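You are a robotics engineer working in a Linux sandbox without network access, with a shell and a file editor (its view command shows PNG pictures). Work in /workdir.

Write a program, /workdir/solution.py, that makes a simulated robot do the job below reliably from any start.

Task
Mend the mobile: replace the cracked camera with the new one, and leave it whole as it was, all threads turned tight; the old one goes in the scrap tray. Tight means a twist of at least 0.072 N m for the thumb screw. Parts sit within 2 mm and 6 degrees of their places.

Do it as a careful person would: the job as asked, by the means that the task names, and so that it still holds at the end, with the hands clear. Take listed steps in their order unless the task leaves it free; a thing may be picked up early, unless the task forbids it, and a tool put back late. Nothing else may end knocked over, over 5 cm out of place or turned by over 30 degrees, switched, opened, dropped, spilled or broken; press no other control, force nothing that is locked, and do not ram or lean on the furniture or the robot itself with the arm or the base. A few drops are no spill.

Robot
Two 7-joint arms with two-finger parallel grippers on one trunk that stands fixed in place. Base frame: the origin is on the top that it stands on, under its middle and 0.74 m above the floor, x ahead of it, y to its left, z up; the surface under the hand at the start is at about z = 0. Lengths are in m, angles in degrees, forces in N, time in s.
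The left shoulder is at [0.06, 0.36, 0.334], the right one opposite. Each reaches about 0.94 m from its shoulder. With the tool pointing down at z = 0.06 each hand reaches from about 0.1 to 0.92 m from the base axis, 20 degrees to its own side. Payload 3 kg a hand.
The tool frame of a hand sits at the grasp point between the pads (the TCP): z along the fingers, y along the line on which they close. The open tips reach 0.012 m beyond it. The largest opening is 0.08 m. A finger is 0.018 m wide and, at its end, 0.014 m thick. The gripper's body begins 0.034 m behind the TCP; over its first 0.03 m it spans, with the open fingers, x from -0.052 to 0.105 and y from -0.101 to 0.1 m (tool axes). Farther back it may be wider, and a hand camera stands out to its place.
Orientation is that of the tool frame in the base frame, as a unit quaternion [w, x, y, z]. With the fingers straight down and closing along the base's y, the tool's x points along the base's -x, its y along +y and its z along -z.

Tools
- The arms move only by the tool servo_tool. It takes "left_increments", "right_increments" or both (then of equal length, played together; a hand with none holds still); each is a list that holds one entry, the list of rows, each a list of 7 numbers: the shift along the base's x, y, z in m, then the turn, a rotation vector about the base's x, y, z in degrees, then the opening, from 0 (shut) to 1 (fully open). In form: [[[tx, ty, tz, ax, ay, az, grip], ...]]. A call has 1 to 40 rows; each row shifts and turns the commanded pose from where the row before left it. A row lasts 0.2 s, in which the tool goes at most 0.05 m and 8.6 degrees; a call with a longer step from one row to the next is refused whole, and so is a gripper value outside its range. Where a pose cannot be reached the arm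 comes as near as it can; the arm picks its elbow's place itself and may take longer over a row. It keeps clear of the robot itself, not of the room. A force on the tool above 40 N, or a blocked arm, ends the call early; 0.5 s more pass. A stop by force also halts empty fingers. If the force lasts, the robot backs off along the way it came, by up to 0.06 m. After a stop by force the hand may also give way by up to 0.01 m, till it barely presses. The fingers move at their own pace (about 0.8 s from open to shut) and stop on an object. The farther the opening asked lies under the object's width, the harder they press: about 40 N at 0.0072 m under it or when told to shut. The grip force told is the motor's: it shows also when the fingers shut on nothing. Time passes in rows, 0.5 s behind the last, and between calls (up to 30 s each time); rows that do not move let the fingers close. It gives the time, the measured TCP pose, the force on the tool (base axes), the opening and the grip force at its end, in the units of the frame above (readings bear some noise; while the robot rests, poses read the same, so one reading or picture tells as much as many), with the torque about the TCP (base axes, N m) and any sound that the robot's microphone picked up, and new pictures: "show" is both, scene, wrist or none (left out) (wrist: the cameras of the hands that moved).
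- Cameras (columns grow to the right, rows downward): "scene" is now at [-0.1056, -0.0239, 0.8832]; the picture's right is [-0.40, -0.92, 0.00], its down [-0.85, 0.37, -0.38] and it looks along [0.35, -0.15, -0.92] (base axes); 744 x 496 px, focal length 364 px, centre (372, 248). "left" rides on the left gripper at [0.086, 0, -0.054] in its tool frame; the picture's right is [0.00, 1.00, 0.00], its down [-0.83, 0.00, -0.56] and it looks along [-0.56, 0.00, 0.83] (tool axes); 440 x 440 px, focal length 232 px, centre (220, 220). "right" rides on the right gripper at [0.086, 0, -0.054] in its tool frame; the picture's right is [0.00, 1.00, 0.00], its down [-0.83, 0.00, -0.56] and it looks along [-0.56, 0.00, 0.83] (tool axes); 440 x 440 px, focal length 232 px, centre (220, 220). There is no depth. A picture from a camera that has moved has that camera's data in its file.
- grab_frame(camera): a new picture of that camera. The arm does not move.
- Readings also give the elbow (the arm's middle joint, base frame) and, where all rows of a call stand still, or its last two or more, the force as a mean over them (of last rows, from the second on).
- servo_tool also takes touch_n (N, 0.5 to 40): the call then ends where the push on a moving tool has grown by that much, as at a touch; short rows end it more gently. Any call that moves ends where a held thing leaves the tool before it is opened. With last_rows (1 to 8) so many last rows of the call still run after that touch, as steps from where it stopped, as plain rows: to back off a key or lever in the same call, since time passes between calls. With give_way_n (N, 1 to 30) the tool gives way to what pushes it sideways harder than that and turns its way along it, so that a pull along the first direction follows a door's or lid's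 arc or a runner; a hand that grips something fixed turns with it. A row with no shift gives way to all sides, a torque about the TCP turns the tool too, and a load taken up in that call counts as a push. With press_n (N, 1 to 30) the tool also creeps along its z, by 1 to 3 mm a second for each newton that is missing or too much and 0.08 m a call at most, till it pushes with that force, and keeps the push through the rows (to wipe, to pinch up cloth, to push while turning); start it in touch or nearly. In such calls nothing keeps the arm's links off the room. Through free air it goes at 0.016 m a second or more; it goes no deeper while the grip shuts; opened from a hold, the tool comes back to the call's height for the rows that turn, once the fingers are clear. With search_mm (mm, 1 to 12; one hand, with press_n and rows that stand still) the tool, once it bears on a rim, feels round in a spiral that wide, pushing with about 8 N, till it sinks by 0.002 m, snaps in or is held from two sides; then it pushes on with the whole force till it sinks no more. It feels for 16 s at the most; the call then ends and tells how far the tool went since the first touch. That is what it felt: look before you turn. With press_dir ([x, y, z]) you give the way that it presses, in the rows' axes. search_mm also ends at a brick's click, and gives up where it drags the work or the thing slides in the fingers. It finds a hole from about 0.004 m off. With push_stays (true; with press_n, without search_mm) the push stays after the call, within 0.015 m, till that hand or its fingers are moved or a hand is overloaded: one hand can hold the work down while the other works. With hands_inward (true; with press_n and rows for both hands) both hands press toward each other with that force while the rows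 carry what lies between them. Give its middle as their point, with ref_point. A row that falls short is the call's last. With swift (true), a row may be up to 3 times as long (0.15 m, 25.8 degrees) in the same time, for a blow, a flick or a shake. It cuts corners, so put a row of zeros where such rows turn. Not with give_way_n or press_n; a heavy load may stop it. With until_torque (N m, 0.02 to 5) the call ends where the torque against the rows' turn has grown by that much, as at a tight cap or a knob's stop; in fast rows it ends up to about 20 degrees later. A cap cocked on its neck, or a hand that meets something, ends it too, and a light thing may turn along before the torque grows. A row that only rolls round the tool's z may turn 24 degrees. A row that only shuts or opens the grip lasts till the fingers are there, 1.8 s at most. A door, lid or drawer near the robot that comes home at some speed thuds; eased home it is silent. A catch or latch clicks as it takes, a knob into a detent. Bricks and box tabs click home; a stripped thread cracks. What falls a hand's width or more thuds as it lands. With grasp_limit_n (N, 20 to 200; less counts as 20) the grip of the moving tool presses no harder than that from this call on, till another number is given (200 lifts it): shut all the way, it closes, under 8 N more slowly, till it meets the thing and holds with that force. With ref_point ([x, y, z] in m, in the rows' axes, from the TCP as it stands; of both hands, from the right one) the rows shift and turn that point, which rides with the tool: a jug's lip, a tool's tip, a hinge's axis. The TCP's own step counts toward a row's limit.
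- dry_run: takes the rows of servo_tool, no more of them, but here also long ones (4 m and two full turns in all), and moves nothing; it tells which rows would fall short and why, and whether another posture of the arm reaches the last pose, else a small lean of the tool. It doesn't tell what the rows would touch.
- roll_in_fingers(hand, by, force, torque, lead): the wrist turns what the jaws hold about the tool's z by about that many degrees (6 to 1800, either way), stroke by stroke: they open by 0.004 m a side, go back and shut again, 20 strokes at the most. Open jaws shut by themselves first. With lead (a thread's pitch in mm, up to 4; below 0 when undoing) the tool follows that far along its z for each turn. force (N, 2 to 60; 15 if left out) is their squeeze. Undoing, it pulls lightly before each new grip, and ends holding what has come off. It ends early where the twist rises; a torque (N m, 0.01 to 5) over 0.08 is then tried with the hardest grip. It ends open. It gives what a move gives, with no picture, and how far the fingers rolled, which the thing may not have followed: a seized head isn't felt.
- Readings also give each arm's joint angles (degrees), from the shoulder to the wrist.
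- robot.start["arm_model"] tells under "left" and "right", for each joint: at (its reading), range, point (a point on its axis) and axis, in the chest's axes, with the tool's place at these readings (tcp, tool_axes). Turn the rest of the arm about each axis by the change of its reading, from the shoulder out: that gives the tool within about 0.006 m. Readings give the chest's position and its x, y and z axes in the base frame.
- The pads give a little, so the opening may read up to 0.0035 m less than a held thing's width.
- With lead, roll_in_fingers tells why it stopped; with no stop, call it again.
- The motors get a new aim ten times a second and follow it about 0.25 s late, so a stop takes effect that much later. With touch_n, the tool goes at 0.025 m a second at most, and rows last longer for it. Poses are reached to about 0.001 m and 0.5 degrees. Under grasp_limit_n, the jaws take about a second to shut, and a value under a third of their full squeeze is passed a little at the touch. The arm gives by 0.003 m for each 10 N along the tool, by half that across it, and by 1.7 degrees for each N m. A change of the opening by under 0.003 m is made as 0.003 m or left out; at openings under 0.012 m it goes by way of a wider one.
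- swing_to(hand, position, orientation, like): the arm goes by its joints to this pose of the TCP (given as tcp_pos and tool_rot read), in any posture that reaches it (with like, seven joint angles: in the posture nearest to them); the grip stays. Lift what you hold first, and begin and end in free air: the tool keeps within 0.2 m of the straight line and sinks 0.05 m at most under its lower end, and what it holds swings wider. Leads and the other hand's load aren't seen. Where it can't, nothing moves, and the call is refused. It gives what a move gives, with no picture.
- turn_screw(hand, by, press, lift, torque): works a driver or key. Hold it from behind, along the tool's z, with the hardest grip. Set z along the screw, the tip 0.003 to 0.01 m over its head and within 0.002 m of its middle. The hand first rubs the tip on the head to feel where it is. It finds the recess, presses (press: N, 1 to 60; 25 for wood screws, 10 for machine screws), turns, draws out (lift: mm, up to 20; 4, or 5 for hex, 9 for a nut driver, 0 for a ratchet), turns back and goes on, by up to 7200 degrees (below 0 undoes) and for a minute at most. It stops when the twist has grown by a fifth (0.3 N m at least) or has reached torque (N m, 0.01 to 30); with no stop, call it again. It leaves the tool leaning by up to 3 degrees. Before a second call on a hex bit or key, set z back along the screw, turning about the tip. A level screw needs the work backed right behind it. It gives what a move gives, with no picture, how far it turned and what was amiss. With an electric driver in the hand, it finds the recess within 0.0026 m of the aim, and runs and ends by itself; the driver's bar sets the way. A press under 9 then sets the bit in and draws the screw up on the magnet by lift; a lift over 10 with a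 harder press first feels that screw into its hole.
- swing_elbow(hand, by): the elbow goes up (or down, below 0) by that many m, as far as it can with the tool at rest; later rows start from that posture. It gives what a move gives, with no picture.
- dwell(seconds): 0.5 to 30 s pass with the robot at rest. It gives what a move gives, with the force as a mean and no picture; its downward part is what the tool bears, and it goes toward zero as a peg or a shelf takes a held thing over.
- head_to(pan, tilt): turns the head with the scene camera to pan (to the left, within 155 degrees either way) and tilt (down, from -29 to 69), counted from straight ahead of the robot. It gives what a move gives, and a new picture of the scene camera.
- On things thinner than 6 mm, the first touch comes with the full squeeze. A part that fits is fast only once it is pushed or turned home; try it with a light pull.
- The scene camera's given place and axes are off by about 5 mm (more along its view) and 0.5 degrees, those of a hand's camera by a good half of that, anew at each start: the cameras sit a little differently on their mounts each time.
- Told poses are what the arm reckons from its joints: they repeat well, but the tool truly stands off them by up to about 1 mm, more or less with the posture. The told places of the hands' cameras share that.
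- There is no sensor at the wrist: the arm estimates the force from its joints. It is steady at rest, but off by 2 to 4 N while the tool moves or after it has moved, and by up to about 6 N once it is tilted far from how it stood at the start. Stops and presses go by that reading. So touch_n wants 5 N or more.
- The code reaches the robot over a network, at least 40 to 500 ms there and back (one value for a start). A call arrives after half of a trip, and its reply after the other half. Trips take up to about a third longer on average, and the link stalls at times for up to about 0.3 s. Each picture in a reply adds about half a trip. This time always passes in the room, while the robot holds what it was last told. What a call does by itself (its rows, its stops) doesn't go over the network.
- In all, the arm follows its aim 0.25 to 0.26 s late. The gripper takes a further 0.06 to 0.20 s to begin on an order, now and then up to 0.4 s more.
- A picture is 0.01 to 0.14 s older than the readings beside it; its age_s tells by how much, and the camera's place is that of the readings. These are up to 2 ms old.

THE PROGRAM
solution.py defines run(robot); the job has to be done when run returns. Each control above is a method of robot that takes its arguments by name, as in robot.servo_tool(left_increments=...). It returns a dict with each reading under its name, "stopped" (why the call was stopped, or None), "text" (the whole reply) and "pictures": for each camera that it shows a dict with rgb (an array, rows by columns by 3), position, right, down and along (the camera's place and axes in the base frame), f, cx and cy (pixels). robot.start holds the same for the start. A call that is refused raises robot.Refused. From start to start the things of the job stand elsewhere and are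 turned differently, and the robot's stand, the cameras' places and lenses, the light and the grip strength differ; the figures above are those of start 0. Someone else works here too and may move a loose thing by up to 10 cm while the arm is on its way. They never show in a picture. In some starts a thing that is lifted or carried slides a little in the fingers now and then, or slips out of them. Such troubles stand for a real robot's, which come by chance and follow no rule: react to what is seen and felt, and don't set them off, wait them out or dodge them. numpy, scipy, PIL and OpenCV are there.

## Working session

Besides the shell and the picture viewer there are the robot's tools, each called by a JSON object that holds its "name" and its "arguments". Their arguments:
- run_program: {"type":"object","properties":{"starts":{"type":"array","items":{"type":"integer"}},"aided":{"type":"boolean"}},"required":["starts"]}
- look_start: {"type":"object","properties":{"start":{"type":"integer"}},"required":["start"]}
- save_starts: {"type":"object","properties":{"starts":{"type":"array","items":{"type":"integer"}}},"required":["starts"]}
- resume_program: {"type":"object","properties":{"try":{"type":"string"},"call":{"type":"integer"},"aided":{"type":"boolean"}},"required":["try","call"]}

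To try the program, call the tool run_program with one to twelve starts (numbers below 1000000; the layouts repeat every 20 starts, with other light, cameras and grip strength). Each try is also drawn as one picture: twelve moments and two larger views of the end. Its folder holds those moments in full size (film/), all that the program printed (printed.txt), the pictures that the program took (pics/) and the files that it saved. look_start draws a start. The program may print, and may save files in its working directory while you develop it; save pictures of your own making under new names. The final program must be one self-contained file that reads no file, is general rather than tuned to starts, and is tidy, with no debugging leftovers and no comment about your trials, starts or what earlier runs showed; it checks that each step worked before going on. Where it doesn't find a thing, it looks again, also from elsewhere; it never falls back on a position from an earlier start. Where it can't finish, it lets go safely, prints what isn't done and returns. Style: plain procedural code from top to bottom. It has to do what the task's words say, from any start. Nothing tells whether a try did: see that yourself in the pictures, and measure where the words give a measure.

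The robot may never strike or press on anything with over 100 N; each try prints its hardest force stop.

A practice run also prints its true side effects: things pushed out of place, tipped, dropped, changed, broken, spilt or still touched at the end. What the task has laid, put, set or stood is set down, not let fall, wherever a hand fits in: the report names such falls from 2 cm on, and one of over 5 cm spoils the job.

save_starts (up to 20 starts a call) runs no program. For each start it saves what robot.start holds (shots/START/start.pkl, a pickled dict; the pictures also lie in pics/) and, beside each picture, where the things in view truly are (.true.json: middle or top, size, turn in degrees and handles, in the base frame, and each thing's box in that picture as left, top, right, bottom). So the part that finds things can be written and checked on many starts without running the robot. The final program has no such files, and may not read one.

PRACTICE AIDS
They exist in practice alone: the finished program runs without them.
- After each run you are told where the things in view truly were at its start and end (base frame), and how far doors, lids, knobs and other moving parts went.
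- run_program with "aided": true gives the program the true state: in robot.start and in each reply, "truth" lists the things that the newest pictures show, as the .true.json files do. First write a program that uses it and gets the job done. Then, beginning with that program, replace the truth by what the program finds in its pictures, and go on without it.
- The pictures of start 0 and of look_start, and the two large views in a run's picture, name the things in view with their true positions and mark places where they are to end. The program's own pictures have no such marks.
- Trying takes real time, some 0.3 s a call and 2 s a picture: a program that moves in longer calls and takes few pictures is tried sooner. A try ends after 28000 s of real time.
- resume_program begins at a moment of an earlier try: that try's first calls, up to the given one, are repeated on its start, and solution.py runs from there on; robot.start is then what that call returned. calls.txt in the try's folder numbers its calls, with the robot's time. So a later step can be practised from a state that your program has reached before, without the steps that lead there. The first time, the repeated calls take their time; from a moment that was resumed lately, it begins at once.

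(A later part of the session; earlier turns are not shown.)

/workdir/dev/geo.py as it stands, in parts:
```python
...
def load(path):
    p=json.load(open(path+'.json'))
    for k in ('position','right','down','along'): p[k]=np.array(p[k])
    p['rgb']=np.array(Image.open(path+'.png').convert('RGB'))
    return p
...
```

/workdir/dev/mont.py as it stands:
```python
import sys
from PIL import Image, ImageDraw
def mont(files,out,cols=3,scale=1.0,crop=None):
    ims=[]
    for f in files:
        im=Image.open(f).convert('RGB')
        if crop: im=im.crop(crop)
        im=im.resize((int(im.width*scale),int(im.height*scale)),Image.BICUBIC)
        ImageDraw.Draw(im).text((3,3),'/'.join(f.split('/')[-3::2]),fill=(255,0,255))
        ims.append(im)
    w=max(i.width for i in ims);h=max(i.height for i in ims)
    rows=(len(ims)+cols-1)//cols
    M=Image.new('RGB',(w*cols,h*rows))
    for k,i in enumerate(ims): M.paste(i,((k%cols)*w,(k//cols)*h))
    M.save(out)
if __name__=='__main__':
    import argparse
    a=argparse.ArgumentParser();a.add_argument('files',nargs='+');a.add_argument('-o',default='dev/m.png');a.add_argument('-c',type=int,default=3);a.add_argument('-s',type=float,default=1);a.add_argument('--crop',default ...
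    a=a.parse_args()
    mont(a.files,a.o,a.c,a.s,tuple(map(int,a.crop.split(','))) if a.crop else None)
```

```bash
cd /workdir; cat runs/011_start0/printed.txt | cut -c1-260 | sed 's/J \[[^]]*\]//; s/stopped in row \([0-9]*\).*/STOP \1/' | grep -v '>> STOP' ; ls runs/011_start0/pics/*right.png | tr '\n' ' '
```

```text
 t 259.5 [0.2948, -0.0532, 0.0702] [0.003, 0.708, -0.706, -0.002] F [0.5, -0.6, -2.5] M [0.11, 0.19, 0.22] w 0.0171 23.3  None
 t 264.2 [0.2611, -0.2191, 0.0696] [0.001, -0.358, 0.934, -0.001] F [-0.6, 0.2, -0.9] M [0.04, 0.02, 0.13] w 0.0171 23.0  None
 t 265.9 [0.253, -0.2562, 0.0318] [0.002, -0.269, 0.963, 0.0] F [1.1, 1.2, 0.9] M [0.04, 0.4, -0.16] w 0.0171 23.1  None
down t 268.4 [0.2535, -0.2568, 0.0264] [0.001, -0.265, 0.964, -0.001] F [0.5, 0.6, 2.0] M [0.03, 0.25, -0.1] w 0.0171 23.1  STOP 9
    [('thick', [0.296, -0.002, 0.021], -90.0, 0, [0.015, 0.027]), ('new c', [0.192, 0.036, 0.013], -38.0, 0, [0.006, 0.019]), ('crack', [0.254, -0.257, 0.017], -149.0, 1, [0.01, 0.023]), ('rugge', [0.295, -0.021, 0.018], -90.0, 0, [0.006, 0.029])]
up t 273.1 [0.2536, -0.2568, 0.0866] [0.002, -0.266, 0.964, 0.0] F [1.0, -0.6, -1.4] M [0.27, 0.19, -0.1] w 0.0322 0.0  None
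    [('thick', [0.296, -0.002, 0.021], -90.0, 0, [0.015, 0.027]), ('new c', [0.192, 0.036, 0.013], -38.0, 0, [0.006, 0.019]), ('crack', [0.254, -0.257, 0.017], -149.0, 0, [0.01, 0.023]), ('rugge', [0.295, -0.021, 0.018], -90.0, 0, [0.006, 0.029])]
 t 275.1 [0.2922, -0.1712, 0.0696] [-0.108, -0.158, 0.982, 0.0] F [1.3, -1.2, -1.4] M [0.29, 0.19, -0.06] w 0.0322 0.0  None
    [('thick', [0.296, -0.002, 0.021], -90.0, 0, [0.015, 0.027]), ('new c', [0.192, 0.036, 0.013], -38.0, 0, [0.006, 0.019]), ('crack', [0.254, -0.257, 0.017], -149.0, 0, [0.01, 0.023]), ('rugge', [0.295, -0.021, 0.018], -90.0, 0, [0.006, 0.029])]
 t 279.6 [0.2954, -0.0538, 0.0599] [0.0, 0.708, -0.706, -0.002] F [-0.2, -2.0, -0.5] M [0.23, 0.1, 0.22] w 0.0322 0.0  None
    [('thick', [0.296, -0.002, 0.021], -90.0, 0, [0.015, 0.027]), ('new c', [0.192, 0.036, 0.013], -38.0, 0, [0.006, 0.019]), ('rugge', [0.295, -0.021, 0.018], -90.0, 0, [0.006, 0.029])]
 t 283.1 [0.1917, 0.0361, 0.0596] [0.001, -0.436, 0.9, 0.002] F [1.1, -0.7, -1.5] M [0.03, 0.15, 0.2] w 0.0322 0.0  None
 t 284.8 [0.1928, 0.0353, 0.022] [-0.001, -0.438, 0.899, -0.003] F [-1.1, 0.8, -0.6] M [0.03, -0.17, -0.03] w 0.0322 0.0  None
shut t 286.7 [0.1927, 0.0353, 0.0222] [-0.001, -0.438, 0.899, -0.003] F [-1.1, 0.8, -0.5] M [0.02, -0.18, -0.02] w 0.0171 22.7  None
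 t 287.8 [0.1915, 0.037, 0.0607] [0.0, -0.442, 0.897, 0.002] F [0.8, -0.4, -1.3] M [0.2, 0.15, 0.03] w 0.0171 22.5  None
 t 290.3 [0.2952, -0.0535, 0.0602] [0.001, -0.704, 0.71, 0.0] F [0.1, -1.1, -1.5] M [0.16, 0.21, 0.08] w 0.0171 22.5  None
 t 292.1 [0.295, -0.0537, 0.0379] [0.001, 0.71, -0.704, -0.001] F [0.3, -0.6, -0.2] M [0.1, 0.08, -0.2] w 0.0171 23.1  None
down t 295.2 [0.2954, -0.0541, 0.0315] [0.0, 0.71, -0.704, 0.0] F [-0.4, -1.3, 0.0] M [0.11, -0.09, -0.22] w 0.0171 22.4  STOP 10
    [('thick', [0.296, -0.002, 0.021], -90.0, 0, [0.015, 0.027]), ('new c', [0.295, -0.054, 0.022], 0.0, 0, [0.015, 0.028]), ('rugge', [0.295, -0.021, 0.018], -90.0, 0, [0.006, 0.029])]
press t 297.4 [0.2954, -0.0541, 0.0313] [-0.001, 0.71, -0.704, 0.001] F [-2.2, -2.6, 11.3] M [0.13, -0.11, -0.26] w 0.0171 22.9  None
    [('thick', [0.296, -0.002, 0.021], -90.0, 0, [0.015, 0.027]), ('new c', [0.295, -0.054, 0.022], 0.0, 0, [0.015, 0.028]), ('rugge', [0.295, -0.021, 0.018], -90.0, 0, [0.006, 0.029])]
up t 299.5 [0.2957, -0.0538, 0.0566] [-0.001, 0.71, -0.704, 0.001] F [-0.3, -1.7, -1.3] M [0.27, 0.13, -0.06] w 0.0322 0.1  None
    [('thick', [0.295, -0.002, 0.021], -90.0, 0, [0.015, 0.027]), ('new c', [0.294, -0.054, 0.022], 0.0, 0, [0.015, 0.028]), ('rugge', [0.295, -0.021, 0.018], -90.0, 0, [0.006, 0.029])]
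 t 301.3 [0.2924, 0.0061, 0.0625] [-0.001, 0.708, -0.706, 0.001] F [-0.7, -1.7, -0.8] M [0.02, 0.05, 0.14] w 0.0801 0.0  None
 t 302.7 [0.2907, 0.0236, 0.0561] [-0.007, 0.708, -0.706, -0.002] F [0.2, -0.6, 0.6] M [0.15, 0.11, -0.09] w 0.0801 0.0  None
shut t 306.2 [0.2907, 0.0236, 0.0561] [-0.007, 0.708, -0.706, -0.002] F [0.2, -0.6, 0.6] M [0.15, 0.11, -0.09] w 0.0 0.1  None
 t 307.2 [0.2898, 0.0322, 0.056] [-0.012, 0.708, -0.706, -0.004] F [0.0, -2.0, 0.5] M [0.32, -0.08, -0.16] w 0.0 0.0  None
 t 308.3 [0.2947, -0.0202, 0.0699] [-0.005, 0.708, -0.706, -0.001] F [0.5, 0.1, 0.4] M [0.1, 0.22, 0.08] w 0.0 0.2  None
 t 309.4 [0.2952, -0.0205, 0.0468] [-0.003, -0.705, 0.71, -0.002] F [0.1, -0.9, 0.9] M [-0.07, -0.22, -0.01] w 0.0 0.1  None
down t 312.8 [0.2949, -0.0203, 0.0395] [-0.003, -0.705, 0.71, -0.002] F [-0.2, -1.1, 1.1] M [0.08, 0.05, -0.07] w 0.0 0.1  STOP 12
    [('yello', [0.286, 0.179, 0.015], -90.0, 0, [0.006, 0.023]), ('thumb', [0.391, 0.149, 0.016], 82.0, 0, [0.007, 0.024]), ('thumb', [0.39, 0.112, 0.016], -88.0, 0, [0.007, 0.024])]
up t 315.5 [0.2947, -0.0209, 0.0786] [-0.002, -0.705, 0.71, -0.002] F [-0.1, 0.1, -2.3] M [0.13, 0.11, -0.05] w 0.0798 0.0  None
    [('yello', [0.286, 0.179, 0.015], -90.0, 0, [0.006, 0.023]), ('thumb', [0.391, 0.149, 0.016], 82.0, 0, [0.007, 0.024]), ('thumb', [0.39, 0.112, 0.016], -88.0, 0, [0.007, 0.024])]
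 t 317.3 [0.2976, -0.0151, 0.077] [0.004, -0.681, 0.732, 0.0] F [-0.6, -0.1, -0.6] M [0.12, 0.11, 0.06] w 0.0497 0.0  None
 t 318.5 [0.3046, -0.0035, 0.0723] [0.008, -0.642, 0.767, 0.002] F [-1.6, -0.9, 0.3] M [0.28, -0.08, 0.2] w 0.0255 0.1  None
shut t 320.6 [0.3046, -0.0036, 0.0723] [0.008, -0.639, 0.769, 0.002] F [-1.6, -0.6, 0.5] M [0.2, -0.13, 0.14] w 0.0 0.2  None
 t 321.8 [0.3079, 0.0035, 0.0711] [0.012, -0.61, 0.792, 0.003] F [-0.8, -1.4, -0.7] M [0.15, -0.32, 0.13] w 0.0 0.1  None
 t 322.8 [0.3037, 0.0105, 0.0696] [0.015, -0.637, 0.771, 0.006] F [1.1, -1.1, -1.0] M [0.24, 0.16, 0.2] w 0.0 0.0  None
 t 323.8 [0.301, 0.0162, 0.0645] [0.011, -0.656, 0.755, 0.004] F [1.1, -1.9, -0.2] M [0.37, 0.1, 0.0] w 0.0 0.0  None
down t 327.1 [0.3011, 0.016, 0.0524] [0.011, -0.655, 0.755, 0.004] F [0.4, -1.6, -0.9] M [0.16, 0.28, 0.0] w 0.0 0.1  None
    [('yello', [0.286, 0.179, 0.015], -90.0, 0, [0.006, 0.023]), ('thumb', [0.391, 0.149, 0.016], 82.0, 0, [0.007, 0.024]), ('thumb', [0.39, 0.112, 0.016], -88.0, 0, [0.007, 0.024])]
stroke 0 t 329.6 [0.3001, 0.0149, 0.0513] [0.016, 0.104, 0.994, -0.002] F [-0.2, 0.3, -1.6] M [0.12, -0.05, -0.14] w 0.0 0.0  None
    [('thumb', [0.391, 0.149, 0.016], 82.0, 0, [0.007, 0.024]), ('thumb', [0.39, 0.112, 0.016], -88.0, 0, [0.007, 0.024])]
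stroke 1 t 331.3 [0.2992, 0.0132, 0.0492] [0.016, 0.387, 0.922, -0.003] F [0.4, 0.8, 0.8] M [0.01, 0.12, 0.02] w 0.0 0.1  None
    [('thumb', [0.391, 0.149, 0.016], 82.0, 0, [0.007, 0.024]), ('thumb', [0.39, 0.112, 0.016], -88.0, 0, [0.007, 0.024])]
stroke 2 t 333.1 [0.2988, 0.0117, 0.0481] [0.015, 0.64, 0.768, 0.001] F [1.0, 0.1, -0.4] M [0.01, 0.04, 0.2] w 0.0 0.0  None
    [('thumb', [0.391, 0.149, 0.016], 82.0, 0, [0.007, 0.024]), ('thumb', [0.39, 0.112, 0.016], -88.0, 0, [0.007, 0.024])]
stroke 3 t 334.9 [0.2975, 0.0103, 0.0466] [0.013, 0.87, 0.493, 0.002] F [1.1, -0.1, -1.2] M [0.0, 0.33, 0.11] w 0.0 0.1  None
    [('thumb', [0.391, 0.149, 0.016], 82.0, 0, [0.007, 0.024]), ('thumb', [0.39, 0.112, 0.016], -88.0, 0, [0.007, 0.024])]
stroke 4 t 337.2 [0.2962, 0.0086, 0.045] [0.002, 0.921, -0.388, -0.006] F [0.8, -1.0, -0.9] M [0.05, 0.17, -0.1] w 0.0 0.2  None
    [('thumb', [0.391, 0.149, 0.016], 82.0, 0, [0.007, 0.024]), ('thumb', [0.39, 0.112, 0.016], -88.0, 0, [0.007, 0.024])]
stroke 5 t 338.8 [0.2963, 0.0086, 0.045] [0.003, 0.918, -0.397, -0.005] F [0.6, -1.1, -1.1] M [-0.03, 0.01, -0.08] w 0.0 0.1  None
    [('thumb', [0.391, 0.149, 0.016], 82.0, 0, [0.007, 0.024]), ('thumb', [0.39, 0.112, 0.016], -88.0, 0, [0.007, 0.024])]
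stroke 6 t 340.3 [0.2963, 0.0086, 0.045] [0.003, 0.918, -0.397, -0.005] F [0.7, -1.1, -1.1] M [-0.02, 0.03, -0.07] w 0.0 0.1  None
    [('thumb', [0.391, 0.149, 0.016], 82.0, 0, [0.007, 0.024]), ('thumb', [0.39, 0.112, 0.016], -88.0, 0, [0.007, 0.024])]
stroke 7 t 341.8 [0.2963, 0.0086, 0.045] [0.003, 0.918, -0.397, -0.005] F [0.6, -1.2, -1.1] M [0.0, 0.01, -0.08] w 0.0 0.0  None
    [('thumb', [0.391, 0.149, 0.016], 82.0, 0, [0.007, 0.024]), ('thumb', [0.39, 0.112, 0.016], -88.0, 0, [0.007, 0.024])]
stroke 8 t 343.4 [0.2963, 0.0086, 0.045] [0.003, 0.918, -0.397, -0.005] F [0.7, -1.2, -1.2] M [0.0, 0.03, -0.08] w 0.0 0.0  None
    [('thumb', [0.391, 0.149, 0.016], 82.0, 0, [0.007, 0.024]), ('thumb', [0.39, 0.112, 0.016], -88.0, 0, [0.007, 0.024])]
stroke 9 t 345.0 [0.2963, 0.0086, 0.045] [0.003, 0.918, -0.397, -0.005] F [0.6, -1.2, -1.3] M [-0.02, 0.02, -0.08] w 0.0 0.0  None
    [('thumb', [0.391, 0.149, 0.016], 82.0, 0, [0.007, 0.024]), ('thumb', [0.39, 0.112, 0.016], -88.0, 0, [0.007, 0.024])]
stroke 10 t 346.6 [0.2962, 0.0086, 0.045] [0.003, 0.918, -0.397, -0.005] F [0.6, -1.1, -1.2] M [-0.02, 0.03, -0.07] w 0.0 0.1  None
    [('thumb', [0.391, 0.149, 0.016], 82.0, 0, [0.007, 0.024]), ('thumb', [0.39, 0.112, 0.016], -88.0, 0, [0.007, 0.024])]
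stroke 11 t 348.1 [0.2963, 0.0086, 0.045] [0.003, 0.918, -0.397, -0.005] F [0.7, -1.2, -1.2] M [-0.01, 0.04, -0.08] w 0.0 0.0  None
    [('thumb', [0.391, 0.149, 0.016], 82.0, 0, [0.007, 0.024]), ('thumb', [0.39, 0.112, 0.016], -88.0, 0, [0.007, 0.024])]
stroke 12 t 349.7 [0.2963, 0.0086, 0.045] [0.003, 0.918, -0.397, -0.005] F [0.6, -1.2, -1.2] M [-0.01, 0.03, -0.07] w 0.0 0.1  None
    [('thumb', [0.391, 0.149, 0.016], 82.0, 0, [0.007, 0.024]), ('thumb', [0.39, 0.112, 0.016], -88.0, 0, [0.007, 0.024])]
stroke 13 t 351.2 [0.2963, 0.0086, 0.045] [0.003, 0.918, -0.397, -0.005] F [0.7, -1.2, -1.3] M [0.0, 0.04, -0.08] w 0.0 0.0  None
    [('thumb', [0.391, 0.149, 0.016], 82.0, 0, [0.007, 0.024]), ('thumb', [0.39, 0.112, 0.016], -88.0, 0, [0.007, 0.024])]
stroke 14 t 352.7 [0.2963, 0.0086, 0.045] [0.003, 0.918, -0.397, -0.005] F [0.6, -1.3, -1.2] M [0.0, 0.03, -0.08] w 0.0 0.1  None
    [('thumb', [0.391, 0.149, 0.016], 82.0, 0, [0.007, 0.024]), ('thumb', [0.39, 0.112, 0.016], -88.0, 0, [0.007, 0.024])]
runs/011_start0/pics/155_right.png runs/011_start0/pics/157_right.png runs/011_start0/pics/161_right.png runs/011_start0/pics/163_right.png runs/011_start0/pics/166_right.png runs/011_start0/pics/170_right.png runs/011_start0/pics/171_right.png runs/011_start0/pics/172_right.png runs/011_start0/pics/173_right.png runs/011_start0/pics/175_right.png runs/011_start0/pics/176_right.png runs/011_start0/pics/179_right.png runs/011_start0/pics/181_right.png runs/011_start0/pics/183_right.png runs/011_start0/pics/188_right.png runs/011_start0/pics/189_right.png runs/011_start0/pics/192_right.png runs/011_start0/pics/194_right.png runs/011_start0/pics/196_right.png runs/011_start0/pics/199_right.png runs/011_start0/pics/200_right.png runs/011_start0/pics/202_right.png runs/011_start0/pics/205_right.png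 runs/011_start0/pics/207_right.png runs/011_start0/pics/209_right.png runs/011_start0/pics/211_right.png runs/011_start0/pics/213_right.png runs/011_start0/pics/215_right.png runs/011_start0/pics/217_right.png runs/011_start0/pics/219_right.png runs/011_start0/pics/221_right.png runs/011_start0/pics/223_right.png runs/011_start0/pics/225_right.png runs/011_start0/pics/228_right.png runs/011_start0/pics/230_right.png runs/011_start0/pics/232_right.png runs/011_start0/pics/234_right.png 
```

```bash
cd /workdir; grep -n -E '>>' runs/011_start0/printed.txt | cut -c1-300 | sort -k2 | uniq -f2 | head; grep -E '^ t|^up' runs/011_start0/printed.txt | sed 's/F \[.*J/J/' | cut -c1-150 | head -24; P=runs/011_start0/pics; python3 dev/mont.py $P/157_right.png $P/161_right.png $P/166_right.png $P/173_right.png $P/179_right.png $P/183_right.png -c 3 -s 1.6 --crop 60,110,380,400
```

```text
20:    >> stopped in row 10 (right hand): the force on the tool changed by as much as was asked; the commanded pose now lies on the row's line, as far along as the tool got
33:    >> stopped in row 12 (right hand): the force on the tool changed by as much as was asked; the commanded pose now lies on the row's line, as far along as the tool got
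5:    >> stopped in row 9 (right hand): the force on the tool changed by as much as was asked; the commanded pose now lies on the row's line, as far along as the tool got
 t 259.5 [0.2948, -0.0532, 0.0702] [0.003, 0.708, -0.706, -0.002] J [19.7, 10.9, 28.1, 157.1, -19.8, 14.4, -23.6] None
 t 264.2 [0.2611, -0.2191, 0.0696] [0.001, -0.358, 0.934, -0.001] J [149.9, 35.0, -84.6, 173.7, 86.3, 34.8, -61.0] None
 t 265.9 [0.253, -0.2562, 0.0318] [0.002, -0.269, 0.963, 0.0] J [133.0, 38.8, -66.7, 172.9, 104.7, 36.3, -67.3] None
up t 273.1 [0.2536, -0.2568, 0.0866] [0.002, -0.266, 0.964, 0.0] J [-29.1, 12.0, 69.5, 160.8, 141.6, -18.5, -134.0] None
 t 275.1 [0.2922, -0.1712, 0.0696] [-0.108, -0.158, 0.982, 0.0] J [7.6, 28.8, 31.9, 134.3, 163.6, -32.9, -145.8] None
 t 279.6 [0.2954, -0.0538, 0.0599] [0.0, 0.708, -0.706, -0.002] J [20.0, 34.9, 42.2, 128.3, 135.0, -32.6, -173.4] None
 t 283.1 [0.1917, 0.0361, 0.0596] [0.001, -0.436, 0.9, 0.002] J [50.6, 35.0, 28.2, 119.2, 149.8, -32.6, -131.4] None
 t 284.8 [0.1928, 0.0353, 0.022] [-0.001, -0.438, 0.899, -0.003] J [53.3, 39.9, 25.5, 117.8, 145.9, -30.0, -128.0] None
 t 287.8 [0.1915, 0.037, 0.0607] [0.0, -0.442, 0.897, 0.002] J [50.5, 35.0, 28.3, 118.9, 150.2, -32.8, -132.5] None
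 t 290.3 [0.2952, -0.0535, 0.0602] [0.001, -0.704, 0.71, 0.0] J [22.9, 33.7, 38.8, 127.7, 138.5, -31.7, -175.8] None
 t 292.1 [0.295, -0.0537, 0.0379] [0.001, 0.71, -0.704, -0.001] J [25.4, 36.3, 36.4, 127.4, 135.0, -29.7, -173.4] None
up t 299.5 [0.2957, -0.0538, 0.0566] [-0.001, 0.71, -0.704, 0.001] J [22.0, 34.6, 40.0, 128.0, 136.1, -31.9, -174.6] None
 t 301.3 [0.2924, 0.0061, 0.0625] [-0.001, 0.708, -0.706, 0.001] J [46.2, 34.9, 15.6, 114.0, 163.6, -33.1, -197.2] None
 t 302.7 [0.2907, 0.0236, 0.0561] [-0.007, 0.708, -0.706, -0.002] J [47.5, 37.0, 15.9, 111.3, 162.6, -33.1, -195.2] None
 t 307.2 [0.2898, 0.0322, 0.056] [-0.012, 0.708, -0.706, -0.004] J [48.0, 37.6, 16.1, 110.1, 162.2, -33.3, -194.4] None
 t 308.3 [0.2947, -0.0202, 0.0699] [-0.005, 0.708, -0.706, -0.001] J [36.9, 32.2, 24.5, 120.1, 155.4, -31.9, -191.1] None
 t 309.4 [0.2952, -0.0205, 0.0468] [-0.003, -0.705, 0.71, -0.002] J [36.4, 36.1, 25.8, 119.1, 150.3, -31.5, -185.8] None
up t 315.5 [0.2947, -0.0209, 0.0786] [-0.002, -0.705, 0.71, -0.002] J [42.1, 30.6, 17.6, 119.0, 163.2, -33.0, -198.0] None
 t 317.3 [0.2976, -0.0151, 0.077] [0.004, -0.681, 0.732, 0.0] J [42.7, 31.1, 17.0, 118.0, 163.6, -32.6, -194.7] None
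 t 318.5 [0.3046, -0.0035, 0.0723] [0.008, -0.642, 0.767, 0.002] J [44.0, 32.9, 15.6, 115.3, 164.3, -32.8, -189.5] None
 t 321.8 [0.3079, 0.0035, 0.0711] [0.012, -0.61, 0.792, 0.003] J [44.8, 33.7, 14.9, 113.8, 164.7, -32.9, -185.2] None
 t 322.8 [0.3037, 0.0105, 0.0696] [0.015, -0.637, 0.771, 0.006] J [44.7, 34.1, 16.2, 113.5, 163.3, -32.6, -187.1] None
 t 323.8 [0.301, 0.0162, 0.0645] [0.011, -0.656, 0.755, 0.004] J [45.0, 35.6, 17.0, 112.2, 162.1, -33.2, -188.2] None
```

View /workdir/dev/m.png

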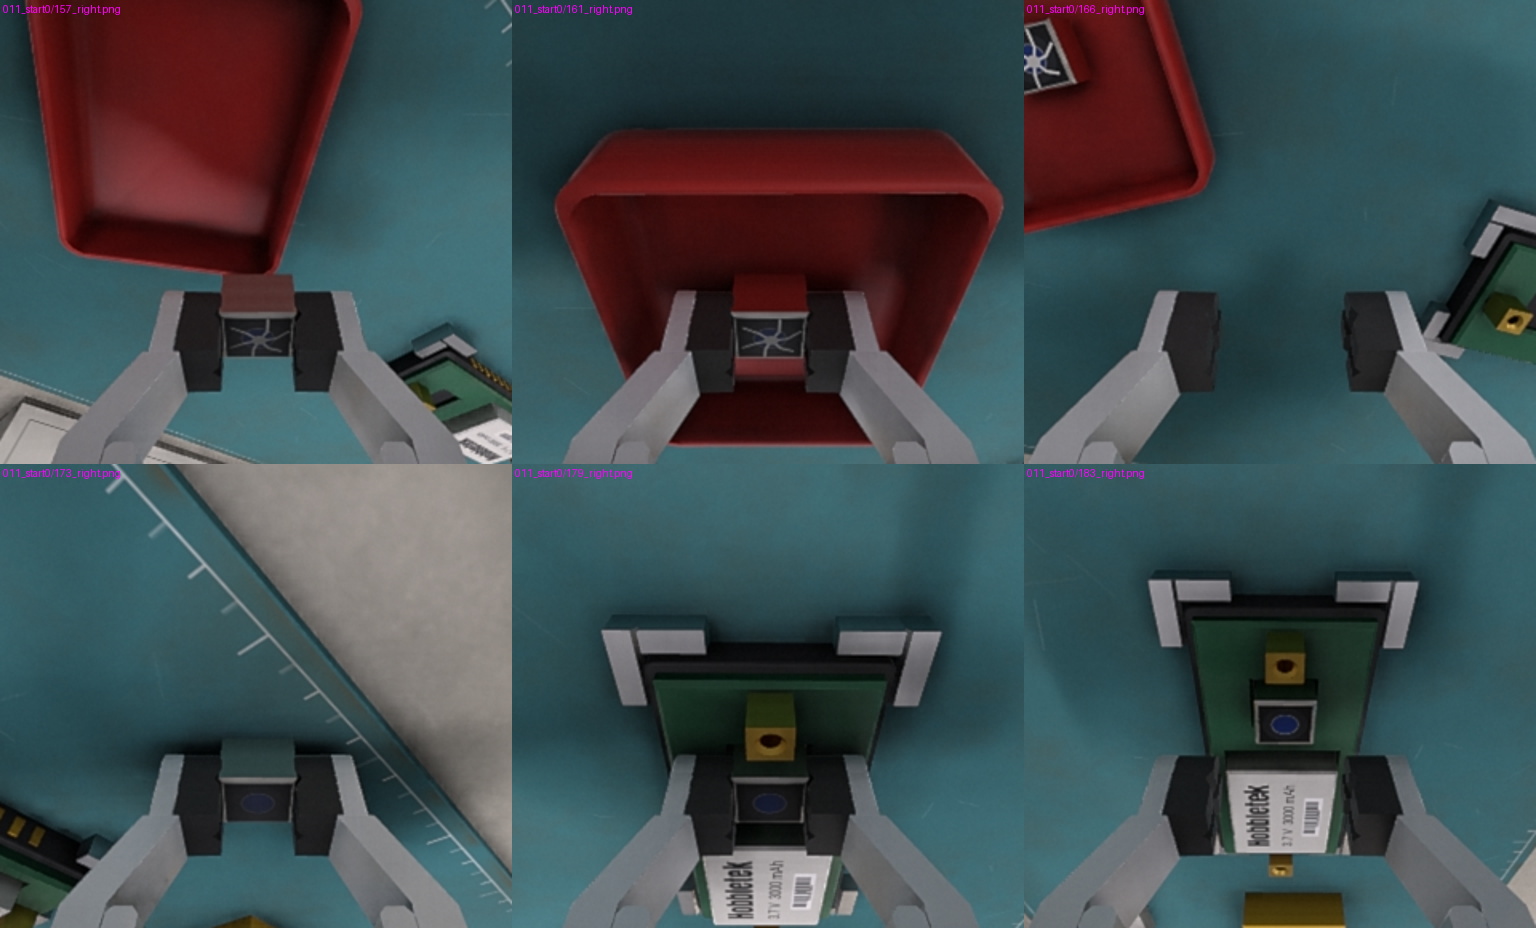

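```bash
cd /workdir; python3 - <<'EOF'
import pickle,json,numpy as np
for i in range(20):
    s=pickle.load(open(f'shots/{i}/start.pkl','rb'))
    t={o['name']:o for o in json.load(open(f'shots/{i}/pics/000_scene.true.json'))['things']}
    print(i,s['left_tcp_pos'],s['right_tcp_pos'],s['left_tool_rot'][1],s['right_tool_rot'][1],'f',s['pictures']['left']['f'],s['pictures']['right']['f'],s['pictures']['scene']['f'],'ph',t['yellow back cover']['centre'][:2],'cam',t['new camera']['centre'][:2],'tray',t['scrap']['top'][:2])
from PIL import Image
M=Image.new('RGB',(1488,992))
for k,i in enumerate((4,6,13,19)): M.paste(Image.open(f'shots/{i}/pics/000_scene.png'),((k%2)*744,(k//2)*496))
M.save('dev/m.png')
EOF
```

```text
0 [0.5218, 0.1387, 0.3268] [0.5079, -0.3143, 0.2869] -0.002 -0.002 f 231.6 231.6 363.9 ph [0.295, -0.02] cam [0.192, 0.036] tray [0.253, -0.256]
1 [0.4758, 0.2949, 0.2889] [0.5895, -0.1532, 0.2842] 0.0 -0.001 f 231.6 231.6 366.5 ph [0.295, 0.08] cam [0.162, -0.102] tray [0.254, -0.112]
2 [0.556, 0.1257, 0.3244] [0.5013, -0.2639, 0.2488] 0.001 0.0 f 231.6 231.6 348.9 ph [0.345, -0.02] cam [0.271, -0.042] tray [0.303, -0.154]
3 [0.5538, 0.0822, 0.3026] [0.4137, -0.3296, 0.3507] 0.0 -0.001 f 231.6 231.6 363.5 ph [0.345, -0.02] cam [0.294, -0.124] tray [0.216, -0.203]
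4 [0.5207, 0.2999, 0.2661] [0.5338, -0.1647, 0.3332] 0.0 -0.001 f 231.6 231.6 310.8 ph [0.295, 0.08] cam [0.2, -0.007] tray [0.375, -0.14]
5 [0.5143, 0.2407, 0.347] [0.4881, -0.291, 0.258] 0.0 -0.001 f 231.6 231.6 316.5 ph [0.295, 0.03] cam [0.204, -0.112] tray [0.375, -0.19]
6 [0.6013, 0.2145, 0.3201] [0.5945, -0.2715, 0.2917] -0.001 0.0 f 231.6 231.6 277.8 ph [0.295, 0.03] cam [0.241, -0.153] tray [0.375, -0.19]
7 [0.5009, 0.1465, 0.3307] [0.5857, -0.3408, 0.324] -0.001 0.0 f 231.6 231.6 282.9 ph [0.295, -0.02] cam [0.192, -0.084] tray [0.165, -0.209]
8 [0.5657, 0.1508, 0.2821] [0.5774, -0.2534, 0.2582] 0.0 0.001 f 231.6 231.6 362.3 ph [0.345, 0.03] cam [0.304, -0.187] tray [0.425, -0.19]
9 [0.6103, 0.1912, 0.3297] [0.5147, -0.2501, 0.2686] 0.0 0.0 f 231.6 231.6 294.6 ph [0.295, -0.02] cam [0.211, 0.045] tray [0.258, -0.246]
10 [0.598, 0.2174, 0.3111] [0.6228, -0.2729, 0.2962] -0.001 0.0 f 231.6 231.6 336.6 ph [0.295, 0.03] cam [0.254, -0.102] tray [0.23, -0.195]
11 [0.4815, 0.3057, 0.2803] [0.5422, -0.1251, 0.2849] 0.002 0.0 f 231.6 231.6 313.7 ph [0.295, 0.08] cam [0.24, 0.124] tray [0.261, -0.162]
12 [0.5991, 0.2486, 0.2867] [0.5053, -0.2412, 0.2467] -0.001 0.0 f 231.6 231.6 353.9 ph [0.345, 0.03] cam [0.283, -0.002] tray [0.351, -0.202]
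13 [0.5753, 0.346, 0.2524] [0.5286, -0.1845, 0.3398] 0.001 0.0 f 231.6 231.6 302.0 ph [0.295, 0.08] cam [0.255, -0.166] tray [0.375, -0.14]
14 [0.4572, 0.1627, 0.2512] [0.5115, -0.2289, 0.3174] 0.0 0.002 f 231.6 231.6 301.1 ph [0.295, 0.03] cam [0.175, -0.141] tray [0.259, -0.134]
15 [0.6165, 0.2002, 0.2768] [0.5415, -0.3076, 0.2636] 0.0 0.0 f 231.6 231.6 333.2 ph [0.345, 0.03] cam [0.301, -0.1] tray [0.323, -0.206]
16 [0.5081, 0.1854, 0.3379] [0.577, -0.343, 0.309] 0.0 0.0 f 231.6 231.6 327.8 ph [0.295, 0.03] cam [0.191, -0.125] tray [0.375, -0.19]
17 [0.6095, 0.1576, 0.2658] [0.4609, -0.2527, 0.2517] 0.0 0.0 f 231.6 231.6 337.7 ph [0.295, 0.03] cam [0.221, -0.082] tray [0.267, -0.203]
18 [0.4856, 0.2134, 0.2989] [0.5168, -0.1729, 0.352] 0.0 0.0 f 231.6 231.6 297.6 ph [0.295, 0.03] cam [0.203, 0.122] tray [0.375, -0.19]
19 [0.5617, 0.2497, 0.2822] [0.6322, -0.2104, 0.3295] 0.001 0.0 f 231.6 231.6 288.0 ph [0.295, 0.03] cam [0.224, 0.124] tray [0.255, -0.204]
```

View /workdir/dev/m.png

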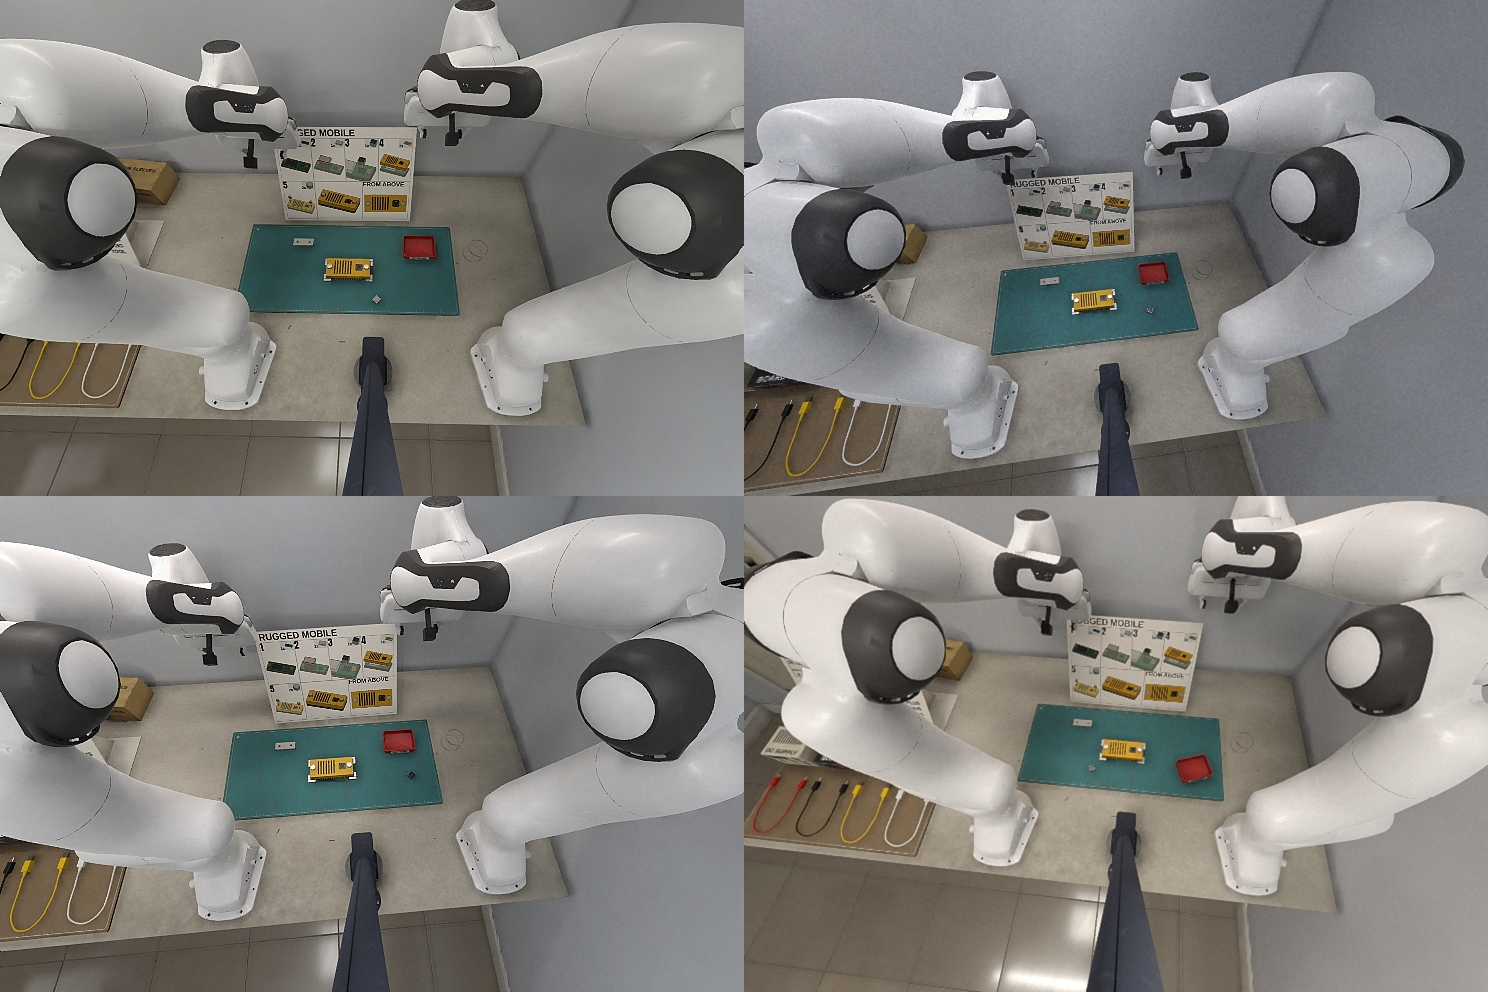

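```bash
cd /workdir; python3 - <<'EOF'
import pickle,json,numpy as np
from scipy.spatial.transform import Rotation as Rot
from PIL import Image
M=Image.new('RGB',(1600,1000))
for i in range(20):
    s=pickle.load(open(f'shots/{i}/start.pkl','rb'))
    o=[]
    for h in('left','right'):
        q=s[h+'_tool_rot'];R=Rot.from_quat([*q[1:],q[0]]).as_matrix();p=s['pictures'][h]
        o.append((R.T@(p['position']-s[h+'_tcp_pos'])*1000).round(1));o.append((R.T@p['along']).round(4));o.append((R.T@p['right']).round(4))
    if i<8: print(i,*o)
    im=Image.fromarray(s['pictures']['right']['rgb']).crop((50,275,150,375)).resize((320,250*1),Image.BICUBIC)
    M.paste(im,((i%5)*320,(i//5)*250))
M.save('dev/m.png')
EOF
```

```text
0 [ 86.3   0.7 -54.6] [-0.5605 -0.0012  0.8282] [-2.4e-03  1.0e+00 -1.0e-04] [ 85.2  -0.1 -55.2] [-5.616e-01 -2.000e-04  8.275e-01] [-0.0026  1.     -0.0015]
1 [ 85.7   0.5 -54.6] [-0.5631  0.      0.8265] [-0.e+00  1.e+00  1.e-04] [ 86.2  -0.7 -55. ] [-5.627e-01 -5.000e-04  8.267e-01] [-8.e-04  1.e+00  1.e-04]
2 [ 85.9   0.6 -54.9] [-5.623e-01  1.000e-04  8.270e-01] [5.e-04 1.e+00 2.e-04] [ 85.7  -0.7 -55.4] [-5.626e-01 -5.000e-04  8.267e-01] [-8.e-04  1.e+00  0.e+00]
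3 [ 85.9   0.6 -54.7] [-0.563  -0.001   0.8264] [4.0e-04 1.0e+00 1.4e-03] [ 86.1  -1.1 -55.2] [-5.621e-01  1.000e-04  8.270e-01] [-1.e-04  1.e+00 -3.e-04]
4 [ 86.8  -0.2 -54.9] [-0.5619  0.      0.8273] [-3.e-04  1.e+00 -1.e-04] [ 85.7   0.9 -55.2] [-0.5624 -0.002   0.8269] [-0.0019  1.      0.0011]
5 [ 87.2   0.8 -54.8] [-0.5629 -0.0009  0.8266] [0.001  1.     0.0018] [ 85.5   0.6 -55.5] [-0.5623 -0.0017  0.8269] [-1.e-04  1.e+00  2.e-03]
6 [ 85.9  -0.3 -54.5] [-0.5629 -0.002   0.8265] [-2.6e-03  1.0e+00  8.0e-04] [ 86.7   0.  -55.1] [-0.5628 -0.0018  0.8266] [-0.0015  1.      0.0012]
7 [ 85.6   1.1 -54.8] [-5.617e-01 -2.000e-04  8.274e-01] [-4.e-04  1.e+00  0.e+00] [ 85.3  -1.3 -55.6] [-5.609e-01  1.000e-04  8.278e-01] [ 2.e-04  1.e+00 -1.e-04]
```

View /workdir/dev/m.png

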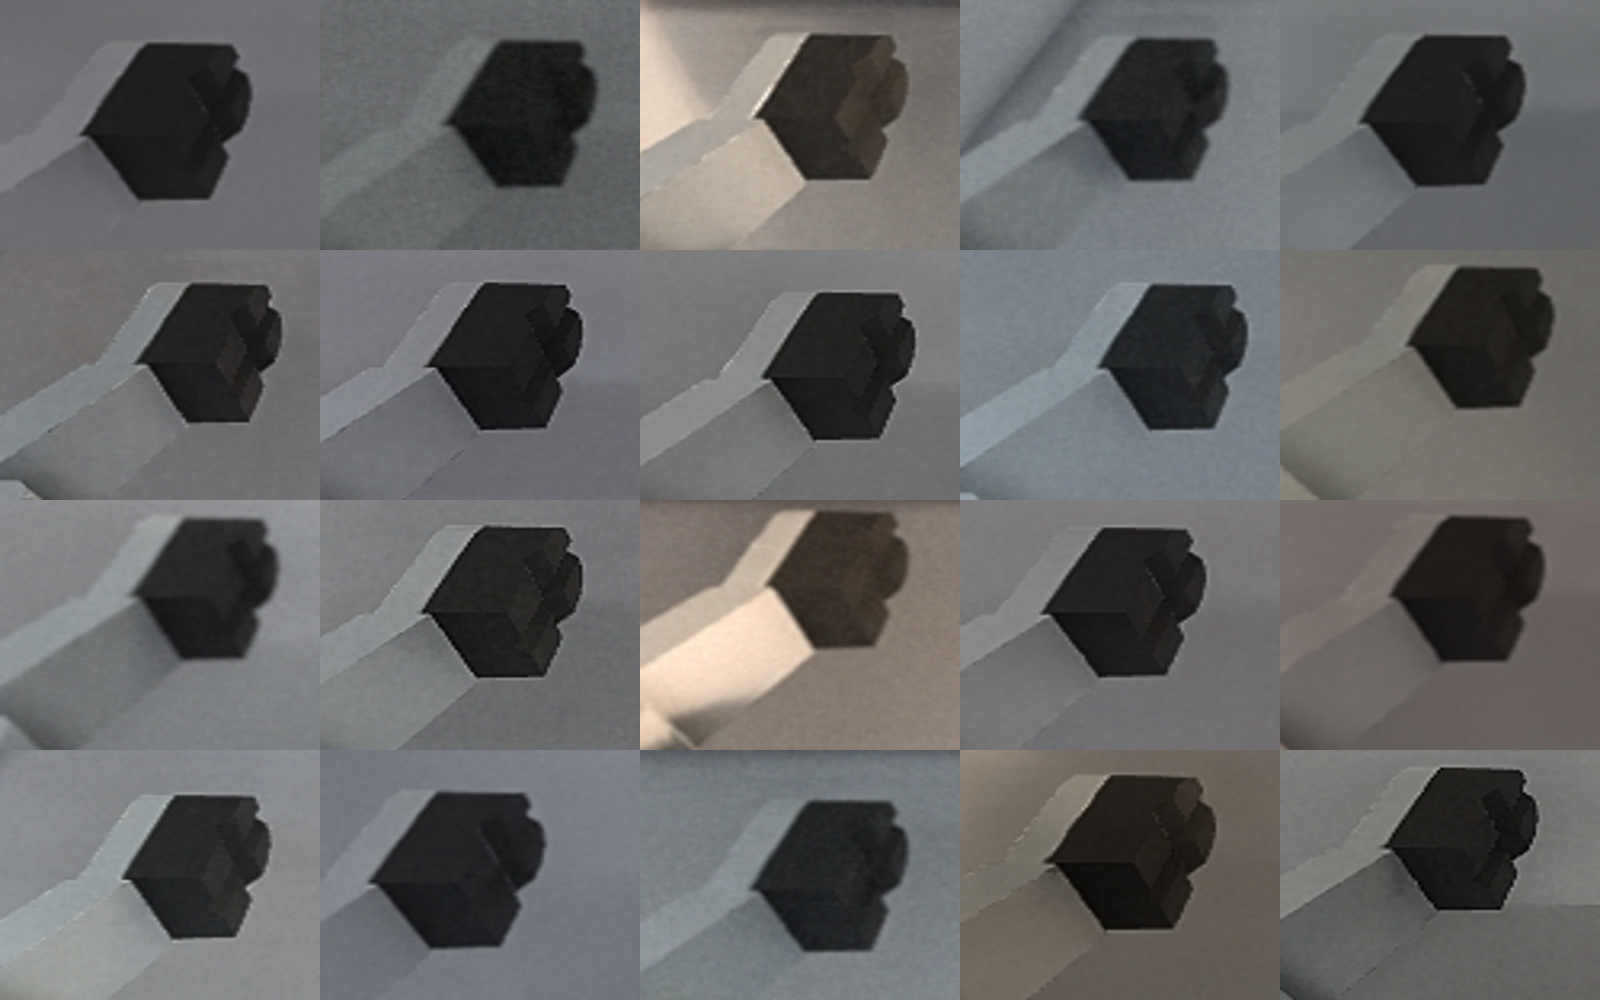

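```bash
cd /workdir; python3 - <<'EOF'
import re,json,numpy as np,glob
from scipy.spatial.transform import Rotation as Rot
L=[l for l in open('runs/002_start0/printed.txt') if l.startswith(' t ')][1:]
F=sorted(glob.glob('runs/002_start0/pics/*right.json'))[1:]
for l,f in zip(L,F):
    a=re.findall(r'\[([^\]]*)\]',l); p=np.array(eval(a[0])); q=eval(a[1]); c=json.load(open(f))
    R=Rot.from_quat([*q[1:],q[0]]).as_matrix()
    C=np.array([c['right'],c['down'],c['along']]).T
    print((R.T@(np.array(c['position'])-p)*1000).round(1),(C.T@(np.array(c['position'])-p)*1000).round(2),(R.T@c['along']).round(4),(R.T@c['right']).round(4),c['age_s'])
EOF
```

```text
[ 84.9  -0.3 -54.9] [ -0.41 -39.46 -93.1 ] [-5.610e-01 -2.000e-04  8.278e-01] [-0.0021  1.     -0.0011] 0.049
[ 84.9   0.3 -54.9] [  0.15 -39.36 -93.16] [-5.622e-01 -7.000e-04  8.270e-01] [-1.9e-03  1.0e+00 -3.0e-04] 0.044
[ 85.    0.2 -54.9] [ 4.000e-02 -3.935e+01 -9.322e+01] [-0.5625 -0.0015  0.8268] [-1.5e-03  1.0e+00  8.0e-04] 0.055
[ 85.1   0.  -54.9] [ -0.21 -39.55 -93.27] [-0.5623 -0.0017  0.827 ] [-2.1e-03  1.0e+00  6.0e-04] 0.042
[ 85.2  -0.4 -55.4] [ -0.38 -39.51 -93.64] [-0.5605  0.001   0.8282] [-0.0012  1.     -0.002 ] 0.039
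[ 85.9  -0.5 -55.5] [ -0.34 -39.88 -94.14] [-0.5617  0.0018  0.8273] [-3.0e-04  1.0e+00 -2.4e-03] 0.046
[ 85.2  -0.1 -55.4] [ -0.14 -39.47 -93.63] [-5.609e-01  1.000e-04  8.279e-01] [-1.e-03  1.e+00 -8.e-04] 0.054
[ 85.2   0.1 -55.1] [-3.000e-02 -3.956e+01 -9.344e+01] [-5.615e-01 -5.000e-04  8.275e-01] [-1.8e-03  1.0e+00 -7.0e-04] 0.052
[ 85.2  -0.  -55.2] [-4.000e-02 -3.959e+01 -9.345e+01] [-5.607e-01  6.000e-04  8.279e-01] [-0.0013  1.     -0.0017] 0.039
[ 85.3   0.2 -55.4] [  0.19 -39.44 -93.76] [-5.619e-01  6.000e-04  8.273e-01] [-0.001   1.     -0.0014] 0.047
[ 85.9  -0.1 -55.7] [-9.000e-02 -3.997e+01 -9.430e+01] [-5.600e-01  6.000e-04  8.286e-01] [-7.0e-04  1.0e+00 -1.2e-03] 0.035
[ 85.3  -0.1 -55.3] [ -0.19 -39.53 -93.68] [-5.619e-01 -4.000e-04  8.272e-01] [-1.3e-03  1.0e+00 -4.0e-04] 0.035
```

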